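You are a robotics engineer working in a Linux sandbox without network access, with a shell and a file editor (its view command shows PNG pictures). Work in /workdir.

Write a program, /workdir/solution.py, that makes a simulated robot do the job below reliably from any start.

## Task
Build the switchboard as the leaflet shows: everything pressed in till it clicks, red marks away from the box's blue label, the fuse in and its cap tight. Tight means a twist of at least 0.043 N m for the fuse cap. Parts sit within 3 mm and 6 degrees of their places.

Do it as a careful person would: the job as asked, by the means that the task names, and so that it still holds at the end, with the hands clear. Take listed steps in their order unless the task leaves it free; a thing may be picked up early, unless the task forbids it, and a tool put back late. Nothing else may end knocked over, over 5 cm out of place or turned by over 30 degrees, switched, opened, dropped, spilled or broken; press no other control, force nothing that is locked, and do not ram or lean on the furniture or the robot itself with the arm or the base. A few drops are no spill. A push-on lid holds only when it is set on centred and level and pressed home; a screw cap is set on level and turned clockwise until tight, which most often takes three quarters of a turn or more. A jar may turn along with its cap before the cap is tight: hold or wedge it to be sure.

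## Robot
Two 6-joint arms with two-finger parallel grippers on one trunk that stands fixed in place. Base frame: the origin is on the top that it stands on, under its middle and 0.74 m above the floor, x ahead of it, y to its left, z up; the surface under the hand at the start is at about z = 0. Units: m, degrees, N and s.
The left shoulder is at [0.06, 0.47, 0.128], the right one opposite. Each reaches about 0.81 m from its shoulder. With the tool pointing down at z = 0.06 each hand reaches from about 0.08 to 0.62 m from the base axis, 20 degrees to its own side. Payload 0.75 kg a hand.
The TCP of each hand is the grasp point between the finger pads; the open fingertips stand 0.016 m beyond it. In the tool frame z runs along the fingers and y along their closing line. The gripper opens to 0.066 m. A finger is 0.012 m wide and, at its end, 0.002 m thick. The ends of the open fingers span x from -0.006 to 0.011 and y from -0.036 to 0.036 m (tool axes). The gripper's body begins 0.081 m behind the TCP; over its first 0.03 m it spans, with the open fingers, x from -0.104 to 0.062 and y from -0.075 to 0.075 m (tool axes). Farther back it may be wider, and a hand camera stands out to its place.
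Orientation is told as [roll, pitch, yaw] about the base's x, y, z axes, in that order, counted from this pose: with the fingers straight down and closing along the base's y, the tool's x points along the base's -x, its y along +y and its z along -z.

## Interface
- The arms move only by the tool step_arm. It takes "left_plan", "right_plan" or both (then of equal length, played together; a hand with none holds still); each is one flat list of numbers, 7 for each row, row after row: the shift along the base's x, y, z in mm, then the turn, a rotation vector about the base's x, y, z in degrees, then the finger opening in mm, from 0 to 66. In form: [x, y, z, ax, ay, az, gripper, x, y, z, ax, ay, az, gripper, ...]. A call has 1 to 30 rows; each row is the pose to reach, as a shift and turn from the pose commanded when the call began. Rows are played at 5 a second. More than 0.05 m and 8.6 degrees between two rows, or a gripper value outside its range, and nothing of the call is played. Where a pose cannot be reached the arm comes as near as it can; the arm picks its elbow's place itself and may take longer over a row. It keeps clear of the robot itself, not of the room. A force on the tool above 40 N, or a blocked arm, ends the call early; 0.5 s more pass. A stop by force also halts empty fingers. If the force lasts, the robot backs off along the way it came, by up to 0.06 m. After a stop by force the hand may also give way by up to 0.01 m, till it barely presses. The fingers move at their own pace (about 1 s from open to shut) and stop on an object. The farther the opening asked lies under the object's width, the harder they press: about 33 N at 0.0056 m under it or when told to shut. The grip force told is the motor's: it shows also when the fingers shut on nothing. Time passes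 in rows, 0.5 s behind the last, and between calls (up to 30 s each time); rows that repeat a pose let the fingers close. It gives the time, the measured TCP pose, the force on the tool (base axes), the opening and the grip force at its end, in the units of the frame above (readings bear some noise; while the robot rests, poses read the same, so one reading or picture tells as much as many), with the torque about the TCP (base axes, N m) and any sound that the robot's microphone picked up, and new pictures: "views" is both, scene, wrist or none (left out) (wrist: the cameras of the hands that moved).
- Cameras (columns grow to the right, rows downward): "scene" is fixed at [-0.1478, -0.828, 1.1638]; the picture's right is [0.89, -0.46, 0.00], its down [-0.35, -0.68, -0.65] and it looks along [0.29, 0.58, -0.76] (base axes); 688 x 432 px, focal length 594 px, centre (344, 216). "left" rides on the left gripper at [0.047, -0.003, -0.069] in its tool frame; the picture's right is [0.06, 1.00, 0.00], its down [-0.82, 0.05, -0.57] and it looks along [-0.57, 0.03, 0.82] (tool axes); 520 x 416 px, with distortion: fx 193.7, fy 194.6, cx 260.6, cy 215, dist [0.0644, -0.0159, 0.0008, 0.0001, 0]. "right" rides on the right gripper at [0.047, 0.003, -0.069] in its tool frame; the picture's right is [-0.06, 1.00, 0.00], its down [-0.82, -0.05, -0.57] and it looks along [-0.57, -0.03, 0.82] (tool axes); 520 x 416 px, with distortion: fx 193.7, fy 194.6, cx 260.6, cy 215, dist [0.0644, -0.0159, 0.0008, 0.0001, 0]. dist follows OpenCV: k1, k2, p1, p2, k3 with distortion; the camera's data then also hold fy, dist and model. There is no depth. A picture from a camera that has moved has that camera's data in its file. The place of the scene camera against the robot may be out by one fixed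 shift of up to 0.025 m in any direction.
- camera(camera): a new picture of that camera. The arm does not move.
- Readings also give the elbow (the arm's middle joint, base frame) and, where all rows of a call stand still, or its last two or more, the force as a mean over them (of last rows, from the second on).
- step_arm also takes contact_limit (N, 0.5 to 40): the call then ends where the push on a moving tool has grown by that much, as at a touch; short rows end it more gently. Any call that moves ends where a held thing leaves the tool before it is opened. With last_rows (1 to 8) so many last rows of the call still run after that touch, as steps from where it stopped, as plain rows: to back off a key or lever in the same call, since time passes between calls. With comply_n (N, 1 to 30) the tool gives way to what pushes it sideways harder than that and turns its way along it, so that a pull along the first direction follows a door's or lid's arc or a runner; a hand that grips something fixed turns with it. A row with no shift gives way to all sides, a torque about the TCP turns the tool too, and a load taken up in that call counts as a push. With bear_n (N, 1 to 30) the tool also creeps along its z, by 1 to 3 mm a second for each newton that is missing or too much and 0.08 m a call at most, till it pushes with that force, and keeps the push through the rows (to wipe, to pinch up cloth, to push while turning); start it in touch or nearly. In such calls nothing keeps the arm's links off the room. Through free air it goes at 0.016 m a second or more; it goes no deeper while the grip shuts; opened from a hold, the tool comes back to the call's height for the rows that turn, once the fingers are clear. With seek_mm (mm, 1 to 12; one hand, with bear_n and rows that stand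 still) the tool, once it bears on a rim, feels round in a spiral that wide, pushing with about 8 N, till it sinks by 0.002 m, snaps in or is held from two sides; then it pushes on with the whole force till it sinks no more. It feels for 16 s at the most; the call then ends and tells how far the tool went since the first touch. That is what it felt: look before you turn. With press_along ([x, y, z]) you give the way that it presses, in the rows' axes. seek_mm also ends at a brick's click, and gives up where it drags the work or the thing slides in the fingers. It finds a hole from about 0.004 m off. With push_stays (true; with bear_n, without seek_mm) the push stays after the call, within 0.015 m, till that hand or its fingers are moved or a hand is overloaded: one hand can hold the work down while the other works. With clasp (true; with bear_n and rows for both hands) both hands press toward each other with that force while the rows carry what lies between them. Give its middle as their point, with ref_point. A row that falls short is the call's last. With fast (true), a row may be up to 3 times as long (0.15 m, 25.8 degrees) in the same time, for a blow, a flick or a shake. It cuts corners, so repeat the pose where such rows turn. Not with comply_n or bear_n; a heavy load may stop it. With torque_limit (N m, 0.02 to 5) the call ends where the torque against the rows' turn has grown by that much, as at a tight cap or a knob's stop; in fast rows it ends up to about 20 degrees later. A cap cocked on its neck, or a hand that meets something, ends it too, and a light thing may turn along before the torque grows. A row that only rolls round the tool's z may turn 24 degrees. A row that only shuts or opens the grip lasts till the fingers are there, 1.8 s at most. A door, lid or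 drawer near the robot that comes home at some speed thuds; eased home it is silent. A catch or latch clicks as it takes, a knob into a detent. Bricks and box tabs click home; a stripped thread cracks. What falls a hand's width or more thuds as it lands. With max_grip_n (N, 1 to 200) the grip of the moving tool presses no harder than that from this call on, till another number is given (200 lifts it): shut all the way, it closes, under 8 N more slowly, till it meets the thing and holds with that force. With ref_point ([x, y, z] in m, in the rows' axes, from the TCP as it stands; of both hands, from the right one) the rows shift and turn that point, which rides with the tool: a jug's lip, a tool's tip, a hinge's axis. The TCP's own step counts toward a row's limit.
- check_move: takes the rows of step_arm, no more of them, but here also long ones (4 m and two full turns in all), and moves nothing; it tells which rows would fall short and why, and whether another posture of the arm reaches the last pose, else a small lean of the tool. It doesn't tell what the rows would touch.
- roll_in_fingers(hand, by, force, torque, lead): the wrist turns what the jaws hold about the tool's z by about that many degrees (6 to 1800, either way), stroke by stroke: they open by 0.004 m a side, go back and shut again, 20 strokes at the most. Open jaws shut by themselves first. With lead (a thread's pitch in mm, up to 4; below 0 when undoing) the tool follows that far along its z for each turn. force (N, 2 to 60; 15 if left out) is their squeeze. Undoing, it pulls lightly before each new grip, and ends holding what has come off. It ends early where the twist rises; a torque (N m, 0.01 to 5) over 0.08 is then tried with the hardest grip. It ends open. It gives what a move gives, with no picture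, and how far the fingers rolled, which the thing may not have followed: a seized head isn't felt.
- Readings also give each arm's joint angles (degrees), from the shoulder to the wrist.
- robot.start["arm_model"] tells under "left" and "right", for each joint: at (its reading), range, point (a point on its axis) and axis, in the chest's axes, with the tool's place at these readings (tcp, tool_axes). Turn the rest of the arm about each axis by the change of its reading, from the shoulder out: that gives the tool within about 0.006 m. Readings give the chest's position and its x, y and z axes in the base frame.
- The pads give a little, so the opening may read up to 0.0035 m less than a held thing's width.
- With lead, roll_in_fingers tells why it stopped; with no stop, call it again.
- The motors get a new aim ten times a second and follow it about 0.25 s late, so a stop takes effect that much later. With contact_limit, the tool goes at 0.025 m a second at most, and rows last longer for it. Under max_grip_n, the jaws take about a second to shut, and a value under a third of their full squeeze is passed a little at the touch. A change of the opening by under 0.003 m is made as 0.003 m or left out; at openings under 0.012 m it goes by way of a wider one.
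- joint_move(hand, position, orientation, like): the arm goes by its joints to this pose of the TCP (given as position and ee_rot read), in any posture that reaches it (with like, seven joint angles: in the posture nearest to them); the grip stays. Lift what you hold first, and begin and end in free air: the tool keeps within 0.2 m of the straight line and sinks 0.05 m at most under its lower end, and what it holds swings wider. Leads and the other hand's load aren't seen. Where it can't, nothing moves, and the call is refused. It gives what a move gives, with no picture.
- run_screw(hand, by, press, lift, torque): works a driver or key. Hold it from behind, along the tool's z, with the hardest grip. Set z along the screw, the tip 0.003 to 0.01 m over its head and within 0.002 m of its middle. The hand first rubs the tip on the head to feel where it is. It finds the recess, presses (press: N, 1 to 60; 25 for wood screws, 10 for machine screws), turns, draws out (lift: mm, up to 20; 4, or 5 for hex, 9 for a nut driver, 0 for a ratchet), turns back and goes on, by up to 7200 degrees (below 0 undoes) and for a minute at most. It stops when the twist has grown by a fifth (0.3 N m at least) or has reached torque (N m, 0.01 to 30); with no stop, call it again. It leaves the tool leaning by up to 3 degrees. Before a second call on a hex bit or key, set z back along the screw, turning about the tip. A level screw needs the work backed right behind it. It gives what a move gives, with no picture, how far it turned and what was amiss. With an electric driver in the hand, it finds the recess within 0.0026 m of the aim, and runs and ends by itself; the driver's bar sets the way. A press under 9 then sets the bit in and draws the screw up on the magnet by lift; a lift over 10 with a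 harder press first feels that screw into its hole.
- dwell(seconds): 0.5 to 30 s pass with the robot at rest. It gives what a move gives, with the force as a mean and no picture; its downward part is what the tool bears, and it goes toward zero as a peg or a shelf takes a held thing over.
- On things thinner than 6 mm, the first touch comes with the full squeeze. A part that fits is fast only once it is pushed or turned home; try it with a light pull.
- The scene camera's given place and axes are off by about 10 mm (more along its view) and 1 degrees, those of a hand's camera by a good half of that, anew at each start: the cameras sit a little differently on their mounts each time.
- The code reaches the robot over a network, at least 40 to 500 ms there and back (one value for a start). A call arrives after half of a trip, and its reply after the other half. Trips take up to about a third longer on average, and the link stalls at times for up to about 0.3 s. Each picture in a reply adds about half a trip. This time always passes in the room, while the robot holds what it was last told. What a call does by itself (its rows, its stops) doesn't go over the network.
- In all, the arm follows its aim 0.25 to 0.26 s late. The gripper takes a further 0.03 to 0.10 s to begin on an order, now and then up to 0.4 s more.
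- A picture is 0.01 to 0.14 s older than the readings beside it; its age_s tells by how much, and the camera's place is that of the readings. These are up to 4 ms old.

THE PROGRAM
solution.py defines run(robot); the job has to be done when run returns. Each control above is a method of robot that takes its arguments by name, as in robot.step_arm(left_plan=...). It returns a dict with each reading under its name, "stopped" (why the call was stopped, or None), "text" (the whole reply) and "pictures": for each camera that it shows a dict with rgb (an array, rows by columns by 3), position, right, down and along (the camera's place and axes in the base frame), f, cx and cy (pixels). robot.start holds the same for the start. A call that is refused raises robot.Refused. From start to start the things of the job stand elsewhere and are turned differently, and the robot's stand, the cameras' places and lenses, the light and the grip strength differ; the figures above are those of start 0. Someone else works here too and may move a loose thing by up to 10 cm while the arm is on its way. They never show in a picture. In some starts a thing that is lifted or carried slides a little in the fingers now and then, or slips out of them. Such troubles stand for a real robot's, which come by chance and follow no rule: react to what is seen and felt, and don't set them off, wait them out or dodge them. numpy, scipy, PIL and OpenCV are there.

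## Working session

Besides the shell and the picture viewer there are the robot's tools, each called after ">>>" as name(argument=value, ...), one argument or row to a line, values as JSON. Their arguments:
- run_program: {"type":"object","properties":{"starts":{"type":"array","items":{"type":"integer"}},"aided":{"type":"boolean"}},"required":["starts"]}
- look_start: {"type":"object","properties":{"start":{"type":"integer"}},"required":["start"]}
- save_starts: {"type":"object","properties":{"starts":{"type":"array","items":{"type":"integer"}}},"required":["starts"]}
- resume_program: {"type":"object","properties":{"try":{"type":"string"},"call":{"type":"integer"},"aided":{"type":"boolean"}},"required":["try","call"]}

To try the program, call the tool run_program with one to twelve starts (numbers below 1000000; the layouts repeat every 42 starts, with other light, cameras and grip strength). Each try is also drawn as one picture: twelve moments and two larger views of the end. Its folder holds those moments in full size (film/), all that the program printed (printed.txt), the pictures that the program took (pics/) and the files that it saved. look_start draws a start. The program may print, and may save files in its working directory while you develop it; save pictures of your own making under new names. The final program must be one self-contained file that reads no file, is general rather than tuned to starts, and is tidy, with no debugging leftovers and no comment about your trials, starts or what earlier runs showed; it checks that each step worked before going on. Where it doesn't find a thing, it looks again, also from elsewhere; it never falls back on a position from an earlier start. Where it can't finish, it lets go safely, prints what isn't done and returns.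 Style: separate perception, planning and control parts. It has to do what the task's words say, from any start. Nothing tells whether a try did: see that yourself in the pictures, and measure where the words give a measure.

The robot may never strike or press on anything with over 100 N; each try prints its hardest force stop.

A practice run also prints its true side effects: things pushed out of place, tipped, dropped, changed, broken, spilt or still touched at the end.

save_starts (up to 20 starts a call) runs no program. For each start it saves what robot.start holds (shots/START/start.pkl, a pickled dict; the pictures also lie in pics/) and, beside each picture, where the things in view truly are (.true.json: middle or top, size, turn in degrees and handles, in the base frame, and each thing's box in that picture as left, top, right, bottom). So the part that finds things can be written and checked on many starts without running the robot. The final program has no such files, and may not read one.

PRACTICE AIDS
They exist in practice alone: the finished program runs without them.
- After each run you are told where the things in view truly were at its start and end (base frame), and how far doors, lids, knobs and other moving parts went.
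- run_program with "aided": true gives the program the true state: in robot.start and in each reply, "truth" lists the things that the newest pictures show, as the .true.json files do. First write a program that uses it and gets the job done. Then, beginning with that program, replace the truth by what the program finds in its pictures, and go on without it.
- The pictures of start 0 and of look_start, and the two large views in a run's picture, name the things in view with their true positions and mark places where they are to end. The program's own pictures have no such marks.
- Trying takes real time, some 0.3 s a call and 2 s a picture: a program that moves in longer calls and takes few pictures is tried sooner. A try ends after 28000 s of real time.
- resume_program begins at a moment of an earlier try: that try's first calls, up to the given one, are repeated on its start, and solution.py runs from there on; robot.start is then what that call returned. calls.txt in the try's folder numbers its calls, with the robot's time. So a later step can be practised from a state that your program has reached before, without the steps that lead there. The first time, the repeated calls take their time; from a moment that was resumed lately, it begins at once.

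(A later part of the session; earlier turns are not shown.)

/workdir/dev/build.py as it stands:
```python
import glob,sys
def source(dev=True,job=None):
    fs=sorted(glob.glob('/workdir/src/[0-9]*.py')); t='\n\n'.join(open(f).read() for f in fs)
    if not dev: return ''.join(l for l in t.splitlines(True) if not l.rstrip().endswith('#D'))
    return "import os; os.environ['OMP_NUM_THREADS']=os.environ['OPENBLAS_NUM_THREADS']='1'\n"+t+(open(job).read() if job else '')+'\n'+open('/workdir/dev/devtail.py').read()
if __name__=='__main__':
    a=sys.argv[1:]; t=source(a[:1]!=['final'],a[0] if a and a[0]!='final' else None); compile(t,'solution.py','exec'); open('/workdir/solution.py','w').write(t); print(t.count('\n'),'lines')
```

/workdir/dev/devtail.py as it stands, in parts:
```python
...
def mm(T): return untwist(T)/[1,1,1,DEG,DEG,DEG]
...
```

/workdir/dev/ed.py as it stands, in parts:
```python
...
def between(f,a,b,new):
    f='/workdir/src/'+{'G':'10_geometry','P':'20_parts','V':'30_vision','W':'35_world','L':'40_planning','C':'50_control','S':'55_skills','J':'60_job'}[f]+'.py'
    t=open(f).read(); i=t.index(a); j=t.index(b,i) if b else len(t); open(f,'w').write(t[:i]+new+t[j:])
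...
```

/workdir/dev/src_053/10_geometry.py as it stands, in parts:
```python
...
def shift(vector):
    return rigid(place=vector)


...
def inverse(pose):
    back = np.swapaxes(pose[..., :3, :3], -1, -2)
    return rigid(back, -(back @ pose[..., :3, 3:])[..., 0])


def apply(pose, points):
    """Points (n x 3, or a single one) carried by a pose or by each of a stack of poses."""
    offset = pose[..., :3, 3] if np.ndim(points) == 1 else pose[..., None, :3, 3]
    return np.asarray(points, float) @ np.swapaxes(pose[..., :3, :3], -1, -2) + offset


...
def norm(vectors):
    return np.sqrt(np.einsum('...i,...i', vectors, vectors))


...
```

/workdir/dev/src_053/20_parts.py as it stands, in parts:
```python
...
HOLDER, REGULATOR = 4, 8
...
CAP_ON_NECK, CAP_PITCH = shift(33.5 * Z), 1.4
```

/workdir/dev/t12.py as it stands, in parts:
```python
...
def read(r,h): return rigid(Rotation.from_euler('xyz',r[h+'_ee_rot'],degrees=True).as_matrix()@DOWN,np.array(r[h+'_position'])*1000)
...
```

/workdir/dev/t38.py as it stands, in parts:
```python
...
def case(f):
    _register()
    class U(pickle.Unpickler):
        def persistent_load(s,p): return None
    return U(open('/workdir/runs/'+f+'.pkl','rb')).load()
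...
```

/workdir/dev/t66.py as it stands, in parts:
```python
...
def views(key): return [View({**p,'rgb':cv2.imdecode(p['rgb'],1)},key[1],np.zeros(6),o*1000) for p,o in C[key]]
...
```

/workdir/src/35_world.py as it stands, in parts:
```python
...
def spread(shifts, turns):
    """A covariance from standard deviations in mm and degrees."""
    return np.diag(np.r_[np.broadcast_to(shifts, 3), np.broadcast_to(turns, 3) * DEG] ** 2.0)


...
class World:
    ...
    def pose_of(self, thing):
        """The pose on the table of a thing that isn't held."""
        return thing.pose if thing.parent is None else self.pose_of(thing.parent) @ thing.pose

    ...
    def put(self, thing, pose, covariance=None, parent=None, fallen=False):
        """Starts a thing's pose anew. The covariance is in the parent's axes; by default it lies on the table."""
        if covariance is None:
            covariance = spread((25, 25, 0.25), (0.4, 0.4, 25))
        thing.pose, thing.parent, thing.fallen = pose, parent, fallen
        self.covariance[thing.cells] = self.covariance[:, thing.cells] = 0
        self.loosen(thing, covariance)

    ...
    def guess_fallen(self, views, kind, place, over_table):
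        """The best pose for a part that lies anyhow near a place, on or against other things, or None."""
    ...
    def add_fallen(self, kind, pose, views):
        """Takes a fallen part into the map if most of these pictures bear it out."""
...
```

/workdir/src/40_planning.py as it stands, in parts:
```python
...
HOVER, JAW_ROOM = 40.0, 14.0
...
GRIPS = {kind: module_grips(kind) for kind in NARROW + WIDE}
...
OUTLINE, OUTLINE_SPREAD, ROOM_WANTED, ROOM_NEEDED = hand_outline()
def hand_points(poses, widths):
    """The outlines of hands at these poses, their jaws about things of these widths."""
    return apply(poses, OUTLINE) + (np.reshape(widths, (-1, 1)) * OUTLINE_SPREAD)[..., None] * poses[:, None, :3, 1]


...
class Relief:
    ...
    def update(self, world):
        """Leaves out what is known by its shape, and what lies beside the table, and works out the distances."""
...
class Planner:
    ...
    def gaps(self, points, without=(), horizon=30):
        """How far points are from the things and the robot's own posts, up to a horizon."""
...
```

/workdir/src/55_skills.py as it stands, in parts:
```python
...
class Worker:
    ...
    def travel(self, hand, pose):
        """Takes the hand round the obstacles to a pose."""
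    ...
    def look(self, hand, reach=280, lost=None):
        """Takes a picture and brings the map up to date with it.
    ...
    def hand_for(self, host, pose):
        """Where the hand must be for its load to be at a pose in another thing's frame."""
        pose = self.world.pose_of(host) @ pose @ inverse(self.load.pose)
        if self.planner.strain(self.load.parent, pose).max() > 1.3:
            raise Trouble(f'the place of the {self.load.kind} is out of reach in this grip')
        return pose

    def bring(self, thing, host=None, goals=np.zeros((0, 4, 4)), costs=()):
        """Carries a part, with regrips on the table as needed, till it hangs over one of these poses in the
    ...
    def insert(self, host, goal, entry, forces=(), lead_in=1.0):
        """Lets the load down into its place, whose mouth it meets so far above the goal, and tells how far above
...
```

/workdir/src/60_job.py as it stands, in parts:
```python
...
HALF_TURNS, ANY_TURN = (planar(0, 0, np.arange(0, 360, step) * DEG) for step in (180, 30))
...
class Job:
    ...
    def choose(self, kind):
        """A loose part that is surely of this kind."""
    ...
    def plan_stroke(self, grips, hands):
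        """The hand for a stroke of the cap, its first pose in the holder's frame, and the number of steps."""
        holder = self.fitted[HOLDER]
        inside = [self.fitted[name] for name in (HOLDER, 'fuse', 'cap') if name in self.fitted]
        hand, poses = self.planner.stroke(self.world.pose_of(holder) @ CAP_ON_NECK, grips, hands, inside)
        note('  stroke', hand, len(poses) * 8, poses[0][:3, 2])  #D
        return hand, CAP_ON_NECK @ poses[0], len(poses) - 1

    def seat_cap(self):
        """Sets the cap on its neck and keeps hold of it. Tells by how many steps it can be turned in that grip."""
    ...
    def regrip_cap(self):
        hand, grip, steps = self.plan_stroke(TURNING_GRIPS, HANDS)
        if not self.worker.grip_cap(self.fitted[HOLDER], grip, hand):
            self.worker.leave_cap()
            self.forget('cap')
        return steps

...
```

```bash
cd /workdir && python dev/build.py >/dev/null; cat > dev/t71.py <<'E'
from t41 import *
ld.fallen_case=lambda *a:0
import glob
for spec in sys.argv[1:]:
    run,ns=spec.split(':')
    cp=sorted(glob.glob(f'/workdir/runs/{run}/cp_*.pkl'),key=lambda f:int(f.split('_')[-1][:-4]))[0]
    j=case(cp[14:-4]); j=j[1] if isinstance(j,tuple) else j
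    r=j.planner.relief; r.update(j.world)
    for n in ns.split(','):
        truth,(w,views,(kind,place))=case(run+'/fallen_'+n)
        print('==',run,n)
        pose=w.guess_fallen(views,kind,place,r.over_table)
        w.add_fallen(kind,pose,views[::-1]); t=w.things[-1]
        p=j.planner; p.world=w; r.update(w)
        print('in box',mm(inverse(w.box.pose)@t.pose@shift(16*Z)), (inverse(w.box.pose)@t.pose)[:3,2])
        g=GRIPS['fuse']; poses=t.pose@g.poses
        lean=np.degrees(np.arccos(-poses[:,2,2])); ok=(lean<56)&(abs(poses[:,2,1])<0.6)
        pts=hand_points(poses[ok],g.widths[ok]); lack=(ROOM_WANTED-np.minimum(p.gaps(pts,[t]),pts[...,2]))/(ROOM_WANTED-ROOM_NEEDED)
        cr=lack.max(1)
        for k in np.argsort(cr)[:8]: print('  crowd',cr[k].round(2),'w',g.widths[ok][k],'cost',g.costs[ok][k],'lean',lean[ok][k].round(),'pt',OUTLINE[lack[k].argmax()],apply(inverse(w.box.pose),pts[k,lack[k].argmax()]).round(1))
E
cd dev; python t71.py 056_start362:923 056_start368:1000 053_start354:908 | cut -c1-160; grep -n "TIP\b\|TIP_FRONT =\|EDGE_FRONT" ../src/20_parts.py ../src/10_geometry.py
```

```text
== 056_start362 923
  FALLEN? fuse 7 1.55 0.84 middle [351.12  17.04  43.06] tilt 89.31
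in box [ -22.99   -1.44   42.6  -118.7    20.3   115.11] [-0.94  0.33 -0.03]
  crowd 1.53 w 32 cost 12 lean 8.0 pt [ 7.68  9.   15.5 ] [-49.2  -0.8  39.2]
  crowd 1.53 w 32 cost 12 lean 8.0 pt [-2.15 -9.   15.5 ] [-49.2  -0.9  39.2]
  crowd 1.54 w 6 cost 4 lean 24.0 pt [ 8.6  11.43 10.5 ] [-16.5  11.6  46.9]
  crowd 1.55 w 6 cost 4 lean 17.0 pt [ 7.68  9.   15.5 ] [-13.7 -17.4  46.2]
  crowd 1.55 w 6 cost 4 lean 17.0 pt [-2.15 -9.   15.5 ] [-13.6 -17.4  46.3]
  crowd 1.59 w 6 cost 4 lean 9.0 pt [ 7.68  9.   15.5 ] [-13.3 -17.6  45.7]
  crowd 1.6 w 6 cost 4 lean 9.0 pt [-2.15 -9.   15.5 ] [-13.2 -17.6  45.7]
  crowd 1.63 w 6 cost 4 lean 51.0 pt [ -9.25 -18.21  -3.5 ] [-16.9 -26.1  46.3]
== 056_start368 1000
  FALLEN? fuse 7 1.54 0.74 middle [ 410.1  -323.81    3.55] tilt 85.79
   measure fuse False score 1.00 len 6 in 1.00 shown 0.02 d [ 0.11 -0.05 -0.03  0.42  0.23 -0.  ]
in box [ 99.3   47.17   2.77  65.3   69.05 -67.89] [ 0.06 -1.    0.04]
  crowd 1.3 w 32 cost 12 lean 2.0 pt [ 7.68  9.   15.5 ] [96.5 71.9 -0.2]
  crowd 1.3 w 32 cost 12 lean 2.0 pt [ 7.68  9.   15.5 ] [93.  71.8 -0.2]
  crowd 1.46 w 32 cost 12 lean 2.0 pt [-13.37   0.   -14.5 ] [85.7 63.5 30.1]
  crowd 1.51 w 32 cost 12 lean 8.0 pt [ 7.68 -9.   15.5 ] [106.   72.5  -0.8]
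  crowd 1.52 w 32 cost 12 lean 8.0 pt [ 7.68 -9.   15.5 ] [102.5  72.3  -0.8]
  crowd 1.52 w 32 cost 12 lean 8.0 pt [ 7.68  9.   15.5 ] [96.8 71.9 -0.8]
  crowd 1.52 w 32 cost 12 lean 8.0 pt [-2.15  9.   15.5 ] [106.   72.5  -0.8]
  crowd 1.52 w 32 cost 12 lean 8.0 pt [-2.15  9.   15.5 ] [102.5  72.3  -0.8]
== 053_start354 908
  FALLEN? fuse 7 1.62 0.88 middle [389.72 -59.08  43.45] tilt 90.09
in box [54.63  2.65 42.74  7.49 89.17 -7.66] [ 0.99 -0.17  0.01]
  crowd 1.3 w 32 cost 12 lean 8.0 pt [ 7.68 -9.   15.5 ] [30.2  7.9 39.9]
  crowd 1.34 w 32 cost 12 lean 7.0 pt [-4.02 11.43 10.5 ] [28.  10.1 46.3]
  crowd 1.36 w 32 cost 12 lean 1.0 pt [-4.02  0.   10.5 ] [ 68.6 -10.2  45.9]
  crowd 1.38 w 32 cost 12 lean 8.0 pt [ 8.6  0.  10.5] [40.5 14.9 44.8]
  crowd 1.4 w 6 cost 4 lean 14.0 pt [-4.02 11.43 10.5 ] [55.4 17.2 47.7]
  crowd 1.41 w 6 cost 4 lean 7.0 pt [ 7.68  9.   15.5 ] [42.2 16.9 45.2]
  crowd 1.41 w 6 cost 4 lean 7.0 pt [-2.15 -9.   15.5 ] [42.2 16.9 45.2]
  crowd 1.42 w 6 cost 4 lean 1.0 pt [ 7.68  9.   15.5 ] [42.  17.  44.6]
../src/10_geometry.py:98:EDGE_FRONT, EDGE_REAR = np.array([0.183, 0.485, -1]), np.array([-0.374, 0.105, -1])
../src/10_geometry.py:99:TIP = np.array([2.8, 0, 15.5])
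```

```bash
cd /workdir && dev/e <<'E'
sub(L, "[((0, y, 16), Z, 32, 2, 12) for y in (0, -3.5, 3.5)]", "[((0, y, 16), Z, 32, -1.5, 12 + abs(y)) for y in (0, -2, 2, -4, 4)]")
E
python dev/build.py >/dev/null; cd dev; python t71.py 056_start362:923,959 056_start368:1000,1016 053_start354:908,884 | cut -c1-160 | grep -A3 "==\|in box" | grep -v FALLEN
```

```text
== 056_start362 923
in box [ -22.99   -1.44   42.6  -118.7    20.3   115.11] [-0.94  0.33 -0.03]
  crowd 1.46 w 32 cost 16 lean 38.0 pt [9.7 0.  4.5] [-32.6  20.   47.8]
  crowd 1.54 w 32 cost 14 lean 38.0 pt [  9.7  -14.34   4.5 ] [-48.1  19.1  47.4]
  crowd 1.54 w 6 cost 4 lean 24.0 pt [ 8.6  11.43 10.5 ] [-16.5  11.6  46.9]
--
== 056_start362 959
in box [-22.99  -1.44  43.01  16.17  89.35 -16.12] [ 0.94 -0.35 -0.01]
  crowd 1.55 w 32 cost 14 lean 30.0 pt [-2.15  0.   15.5 ] [-10.5 -13.6  41.7]
  crowd 1.57 w 32 cost 14 lean 37.0 pt [ 7.68  0.   15.5 ] [-10.4 -13.4  41.1]
  crowd 1.57 w 32 cost 14 lean 37.0 pt [-6.26  0.    4.5 ] [-13.9 -22.8  47.3]
--
== 056_start368 1000
   measure fuse False score 1.00 len 6 in 1.00 shown 0.02 d [ 0.11 -0.05 -0.03  0.42  0.23 -0.  ]
in box [ 99.3   47.17   2.77  65.3   69.05 -67.89] [ 0.06 -1.    0.04]
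  crowd 0.31 w 32 cost 16 lean 8.0 pt [ 13.18   0.   -14.5 ] [96.1 64.3 34.7]
  crowd 0.51 w 32 cost 16 lean 15.0 pt [ 7.68 -9.   15.5 ] [107.   72.6   2. ]
  crowd 0.52 w 32 cost 16 lean 15.0 pt [-2.15  9.   15.5 ] [107.   72.6   2. ]
--
== 056_start368 1016
in box [ 99.2   46.98   2.7   65.93  69.7  -67.6 ] [ 0.06 -1.    0.02]
  crowd 0.32 w 32 cost 16 lean 8.0 pt [ 13.18   0.   -14.5 ] [96.1 63.6 34.9]
  crowd 0.42 w 32 cost 12 lean 15.0 pt [-2.15  9.   15.5 ] [103.   72.2   2.3]
  crowd 0.42 w 32 cost 14 lean 15.0 pt [-2.15  9.   15.5 ] [105.   72.3   2.3]
--
== 053_start354 908
in box [54.63  2.65 42.74  7.49 89.17 -7.66] [ 0.99 -0.17  0.01]
  crowd 0.95 w 32 cost 16 lean 1.0 pt [-2.15  0.   15.5 ] [68.9 -8.8 44.4]
  crowd 0.99 w 32 cost 16 lean 1.0 pt [-4.02 11.43 10.5 ] [28.  10.1 49. ]
  crowd 1.08 w 32 cost 16 lean 7.0 pt [ 8.6  0.  10.5] [ 68.6 -10.5  48.6]
--
== 053_start354 884
in box [54.37  2.74 43.03  8.26 90.15 -8.2 ] [ 0.98 -0.18 -0.01]
  crowd 0.97 w 32 cost 16 lean 0.0 pt [ 7.68  0.   15.5 ] [68.5 -8.9 44.4]
  crowd 0.99 w 32 cost 16 lean 0.0 pt [-2.15  0.   15.5 ] [68.5 -9.  44.4]
  crowd 0.99 w 32 cost 16 lean 7.0 pt [  8.6  -11.43  10.5 ] [27.9 10.3 48.9]
```

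```bash
cd /workdir && dev/e <<'E'
between(J, '    def seat_cap(self):', '    def regrip_cap', '''    def seat_cap(self):
        """Sets the cap on its neck and keeps hold of it. Tells by how many steps it can be turned in that grip.

        A cap that is found on the neck isn't lifted, since the thread may have caught it.
        """
        worker, world, holder, cap = self.worker, self.world, self.fitted[HOLDER], self.choose('fuse cap')
        found, steps = inverse(world.pose_of(holder) @ CAP_ON_NECK) @ world.pose_of(cap), 0
        if norm(found[:3, 3] / (5, 5, 8)) > 1 or found[2, 2] < 0.9:
            worker.bring(cap, holder, CAP_ON_NECK @ ANY_TURN, np.zeros(len(ANY_TURN)))
            hand, grip, steps = self.plan_stroke([inverse(cap.pose)], [cap.parent])
            goal = shift(-Z) @ grip @ cap.pose
            worker.travel(hand, shift(HOVER * Z) @ worker.hand_for(holder, goal))
            worker.look(hand)
            worker.insert(holder, goal, 13, lead_in=1.8)
        self.fitted['cap'], self.twists, worker.load = cap, [], None
        world.put(cap, holder.pose @ CAP_ON_NECK, spread(0.5, 1), world.box)
        return steps or self.regrip_cap()

''')
E
grep -h "plugged" runs/056_*/notes.txt | cut -c1-80; dev/n 056_start369 1010 1633 150 | grep -v "measure\|route\|check\|bear" | head -70
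```

```text
[1025 p206]   plugged? 2.97 75.16
[1028 p208]   plugged? 3.00 84.87
[908 p198]   plugged? 5.20 73.15
[1158 p261]   plugged? 3.03 71.26
[916 p196]   plugged? 3.60 78.19
[863 p196]   plugged? 3.10 67.04
[914 p198]   plugged? 1.70 70.82
[991 p206]   plugged? 3.75 82.31
[996 p208]   plugged? 3.16 85.59
[1010 p211]     heard heard: thud
[1012 p211] TROUBLE the fuse cap slipped out of the fingers
[1012 p211]   SEARCH fuse cap [ 208.23 -133.62    0.  ] [[520.0, 118.0, 15.0], [521.0, 41.0, 13.0], [529.0, -76.0, 19.0], [278.0, -49.0, 12.0], [132.0
[1016 p212]   adopt? fuse cap True [ 172. -188.    9.] score 1.00 in 0.83 around 1.00 shown 1.00 0
[1016 p212]   plan fuse cap 9.24 [('r', 0, 22, 0.2), ('r', 1, 22, 3.0)] 2 2
[1022 p213]   take fuse cap 16 True [ 0.11 -0.    0.03 -0.    0.01 -0.  ]
[1024 p214]   take fuse cap 0 True [ 0.18  0.05 -0.01 -0.    0.02  0.  ]
[1026 p214]   grip [-0.11 -0.6  -0.19] opening 17.70 18.30
[1028 p215]   held [-0.39  0.14  0.18  0.08 -0.01  0.03]
[1028 p215]   plan fuse cap 3.00 [('r', 1, 22, 3.0)] 1 1
[1030 p216]   stroke right 48 [ 0.3   0.23 -0.92]
[1034 p218]   align [ 0.49  0.33  0.16  0.18 -0.16  0.14] [-0.    0.09 -0.08  0.05 -0.04  0.02] True
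[1041 p218]   insert [0. 0. 0.] [ 0.43  0.26  1.04  0.11 -0.1  -0.08]
[1041 p218]   inserted [ 0.43  0.26  1.04  0.11 -0.1  -0.08]
[1048 p219]    twist 8 -0.02 0.01 0.10 box 0.04
[1055 p220]    twist 16 -0.03 0.01 0.10 box 0.01
[1062 p221]    twist 24 -0.03 0.01 0.10 box -0.02
[1069 p222]    twist 32 -0.01 0.01 0.10 box -0.03
[1076 p223]    twist 40 -0.01 0.01 0.10 box 0.08
[1079 p223]   stroke left 128 [ 0.26  0.04 -0.97]
[1097 p226]    twist 64 -0.01 0.01 0.06 box 0.15
[1104 p227]    twist 72 -0.02 0.01 0.06 box 0.08
[1112 p228]    twist 88 -0.00 0.01 0.06 box 0.02
[1119 p229]    twist 96 0.00 0.01 0.06 box 0.06
[1126 p230]    twist 104 -0.02 0.01 0.06 box -0.03
[1134 p231]    twist 120 -0.04 0.01 0.06 box -0.18
[1141 p232]    twist 128 -0.01 0.01 0.06 box 0.07
[1148 p233]    twist 136 -0.02 0.01 0.06 box -0.10
[1155 p234]    twist 144 -0.00 0.01 0.06 box 0.04
[1163 p235]    twist 160 -0.02 0.01 0.06 box 0.01
[1166 p235]   stroke left 128 [ 0.26  0.04 -0.97]
[1182 p238]    twist 168 -0.00 0.01 0.07 box -0.01
[1189 p239]    twist 176 -0.02 0.01 0.07 box -0.05
[1197 p240]    twist 192 -0.01 0.01 0.07 box -0.05
[1204 p241]    twist 200 -0.00 0.01 0.07 box 0.02
[1212 p242]    twist 216 -0.01 0.01 0.07 box 0.03
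[1220 p243]    twist 232 -0.01 0.01 0.07 box -0.24
[1228 p244]    twist 248 -0.00 0.01 0.07 box 0.01
[1235 p245]    twist 256 -0.00 0.01 0.07 box -0.05
[1243 p246]    twist 272 -0.01 0.01 0.07 box 0.09
[1250 p247]    twist 280 -0.00 0.01 0.07 box 0.08
[1253 p247]   stroke left 128 [ 0.26  0.04 -0.97]
[1268 p250]    twist 288 0.00 0.01 0.06 box -0.02
[1275 p251]    twist 296 -0.01 0.01 0.06 box -0.09
[1282 p252]    twist 304 -0.01 0.01 0.06 box 0.05
[1291 p253]    twist 328 -0.02 0.01 0.06 box -0.09
[1299 p254]    twist 344 0.01 0.01 0.06 box 0.01
[1307 p255]    twist 360 -0.01 0.01 0.06 box -0.07
[1317 p256]    twist 392 -0.02 0.01 0.06 box 0.03
[1324 p257]    twist 400 0.01 0.01 0.06 box 0.07
[1327 p257]   stroke left 128 [ 0.26  0.04 -0.97]
[1343 p260]    twist 408 -0.00 0.01 0.06 box -0.07
[1350 p261]    twist 416 -0.03 0.01 0.06 box -0.00
[1361 p262]    twist 456 -0.01 0.00 0.06 box 0.06
[1368 p263]    twist 464 0.01 0.01 0.06 box -0.23
[1375 p264]    twist 472 -0.02 0.01 0.06 box -0.27
[1382 p265]    twist 480 -0.00 0.01 0.06 box 0.13
[1389 p266]    twist 488 -0.00 0.00 0.06 box 0.20
[1396 p267]    twist 496 -0.01 0.01 0.06 box -0.02
[1403 p268]    twist 504 -0.03 0.00 0.06 box 0.06
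[1410 p269]    twist 512 -0.01 0.01 0.06 box -0.01
[1417 p270]    twist 520 0.00 0.01 0.06 box 0.05
[1420 p270]   stroke left 144 [ 0.25  0.07 -0.97]
[1433 p273]    twist 528 0.00 0.01 0.06 box 0.07
[1441 p274]    twist 544 0.01 0.01 0.06 box -0.12
[1448 p275]    twist 552 -0.01 0.01 0.06 box 0.03
[1455 p276]    twist 560 0.00 0.01 0.06 box -0.08
[1462 p277]    twist 568 -0.02 0.01 0.06 box 0.02
[1469 p278]    twist 576 -0.02 0.01 0.06 box -0.06
[1476 p279]    twist 584 -0.01 0.01 0.06 box 0.09
```

```bash
cd /workdir && dev/n 056_start369 1545 1633 150 | grep -v "measure\|route\|check\|bear"; python - <<'E'
import glob,re,numpy as np
# box movement during the cap step, from the notes
for d in sorted(glob.glob('runs/04[2-4]_*')+glob.glob('runs/05[2-6]_*')):
    try: N=open(d+'/notes.txt').read()
    except: continue
    b=[float(x) for x in re.findall(r'twist .* box (-?[\d.]+)',N)]
    bl=[float(x) for x in re.findall(r'twist \d+ \S+ \S+ (\S+) box',N)]
    if b: print(d[5:],round(sum(b),1),bl[-1],re.findall(r'twist \d+ (\S+)',N)[-3:], end=' | ')
E
```

```text
[1557 p291]    twist 664 0.02 0.01 0.07 box 0.12
[1564 p292]    twist 672 -0.01 0.01 0.07 box -0.08
[1571 p293]    twist 680 -0.02 0.01 0.07 box -0.06
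[1578 p294]    twist 688 -0.01 0.01 0.07 box -0.10
[1585 p295]    twist 696 0.03 0.01 0.07 box 0.06
[1592 p296]    twist 704 0.01 0.01 0.07 box -0.06
[1599 p297]    twist 712 0.06 0.01 0.07 box 0.06
[1606 p298]    twist 720 0.05 0.01 0.07 box -0.02
[1613 p299]    twist 728 0.11 0.01 0.07 box 2.97
[1620 p300]    twist 736 0.13 0.01 0.07 box 7.81
[1627 p301]    twist 744 0.20 0.01 0.07 box 7.69
[1631 p302]   SEATED cap 744 [ 0.05  0.09 -1.24 -0.06 -0.02  0.  ]
[1631 p302] CHECKPOINT 0 call 1631
042_start249 0.6 0.0 ['0.06', '0.06', '0.17'] | 042_start300 0.4 0.0 ['0.05', '0.05', '0.14'] | 042_start301 0.9 0.0 ['0.05', '0.07', '0.26'] | 042_start303 0.4 0.0 ['0.03', '0.08', '0.15'] | 042_start305 -0.6 0.0 ['0.05', '0.06', '0.09'] | 042_start307 1.5 0.0 ['0.06', '0.04', '0.23'] | 042_start309 0.8 0.0 ['0.04', '0.05', '0.20'] | 042_start311 0.6 0.0 ['0.01', '0.08', '0.14'] | 043_start312 0.0 0.0 ['0.06', '0.06', '0.18'] | 043_start313 -0.6 0.0 ['0.07', '0.07', '0.17'] | 043_start314 -0.1 0.0 ['0.02', '0.04', '0.15'] | 043_start315 0.2 0.0 ['0.08', '0.06', '0.24'] | 043_start316 0.7 0.0 ['0.07', '0.08', '0.15'] | 043_start317 9.7 0.1 ['0.17', '0.14', '0.20'] | 043_start318 0.0 0.0 ['0.04', '0.08', '0.17'] | 043_start319 0.7 0.0 ['0.01', '0.00', '0.26'] | 043_start320 0.6 0.0 ['0.02', '0.07', '0.16'] | 043_start322 0.0 0.0 ['0.04', '0.08', '0.21'] | 043_start323 4.9 0.0 ['-0.00', '0.08', '0.16'] | 043_start326 4.1 0.0 ['0.07', '0.06', '0.21'] | 044_start327 -2.6 0.03 ['0.04', '0.08', '0.23'] | 044_start328 0.4 0.0 ['0.06', '0.05', '0.19'] | 044_start330 0.7 0.0 ['0.04', '0.08', '0.14'] | 044_start331 0.2 0.0 ['0.00', '0.18'] | 044_start332 -0.1 0.0 ['0.06', '0.06', '0.10'] | 044_start333 0.4 0.0 ['0.04', '0.06', '0.10'] | 044_start334 1.0 0.0 ['0.07', '0.07', '0.25'] | 044_start335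 0.3 0.0 ['-0.01', '-0.00', '0.23'] | 044_start336 6.5 0.0 ['0.05', '0.09', '0.23'] | 044_start337 0.1 0.0 ['0.05', '0.06', '0.21'] | 044_start338 0.8 0.0 ['0.05', '0.06', '0.18'] | 052_start340 0.1 0.0 ['0.04', '0.07', '0.29'] | 052_start341 2.1 0.0 ['-0.00', '0.08', '0.17'] | 052_start342 1.0 0.0 ['-0.01', '0.06', '0.11'] | 052_start343 1.0 0.0 ['0.00', '0.06', '0.09'] | 052_start344 4.9 0.0 ['0.01', '0.00', '0.23'] | 052_start345 0.3 0.0 ['-0.01', '0.05', '0.13'] | 052_start346 1.2 0.0 ['-0.03', '0.06', '0.21'] | 052_start347 0.2 0.0 ['0.02', '0.04', '0.25'] | 053_start350 0.5 0.0 ['0.05', '0.09', '0.21'] | 053_start351 0.9 0.0 ['0.04', '0.08', '0.17'] | 053_start352 0.4 0.0 ['0.04', '0.07', '0.19'] | 053_start355 0.7 0.0 ['0.01', '0.06', '0.17'] | 053_start356 -0.1 0.0 ['0.05', '0.04', '0.17'] | 053_start357 1.4 0.0 ['0.05', '0.07', '0.14'] | 053_start359 -0.2 0.1 ['0.05', '0.11', '0.28'] | 055_start360 4.0 0.0 ['0.05', '0.04', '0.14'] | 056_start361 0.7 0.0 ['0.08', '0.05', '0.11'] | 056_start363 0.5 0.0 ['-0.00', '0.05', '0.19'] | 056_start364 1.1 0.0 ['0.06', '0.06', '0.21'] | 056_start366 0.6 0.0 ['0.04', '0.08', '0.16'] | 056_start367 0.8 0.0 ['0.06', '0.07', '0.16'] | 056_start369 18.2 0.07 ['0.11', '0.13', '0.20'] | 
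```

```bash
cd /workdir && python dev/build.py && python -c "import solution"
```

```text
2764 lines
```

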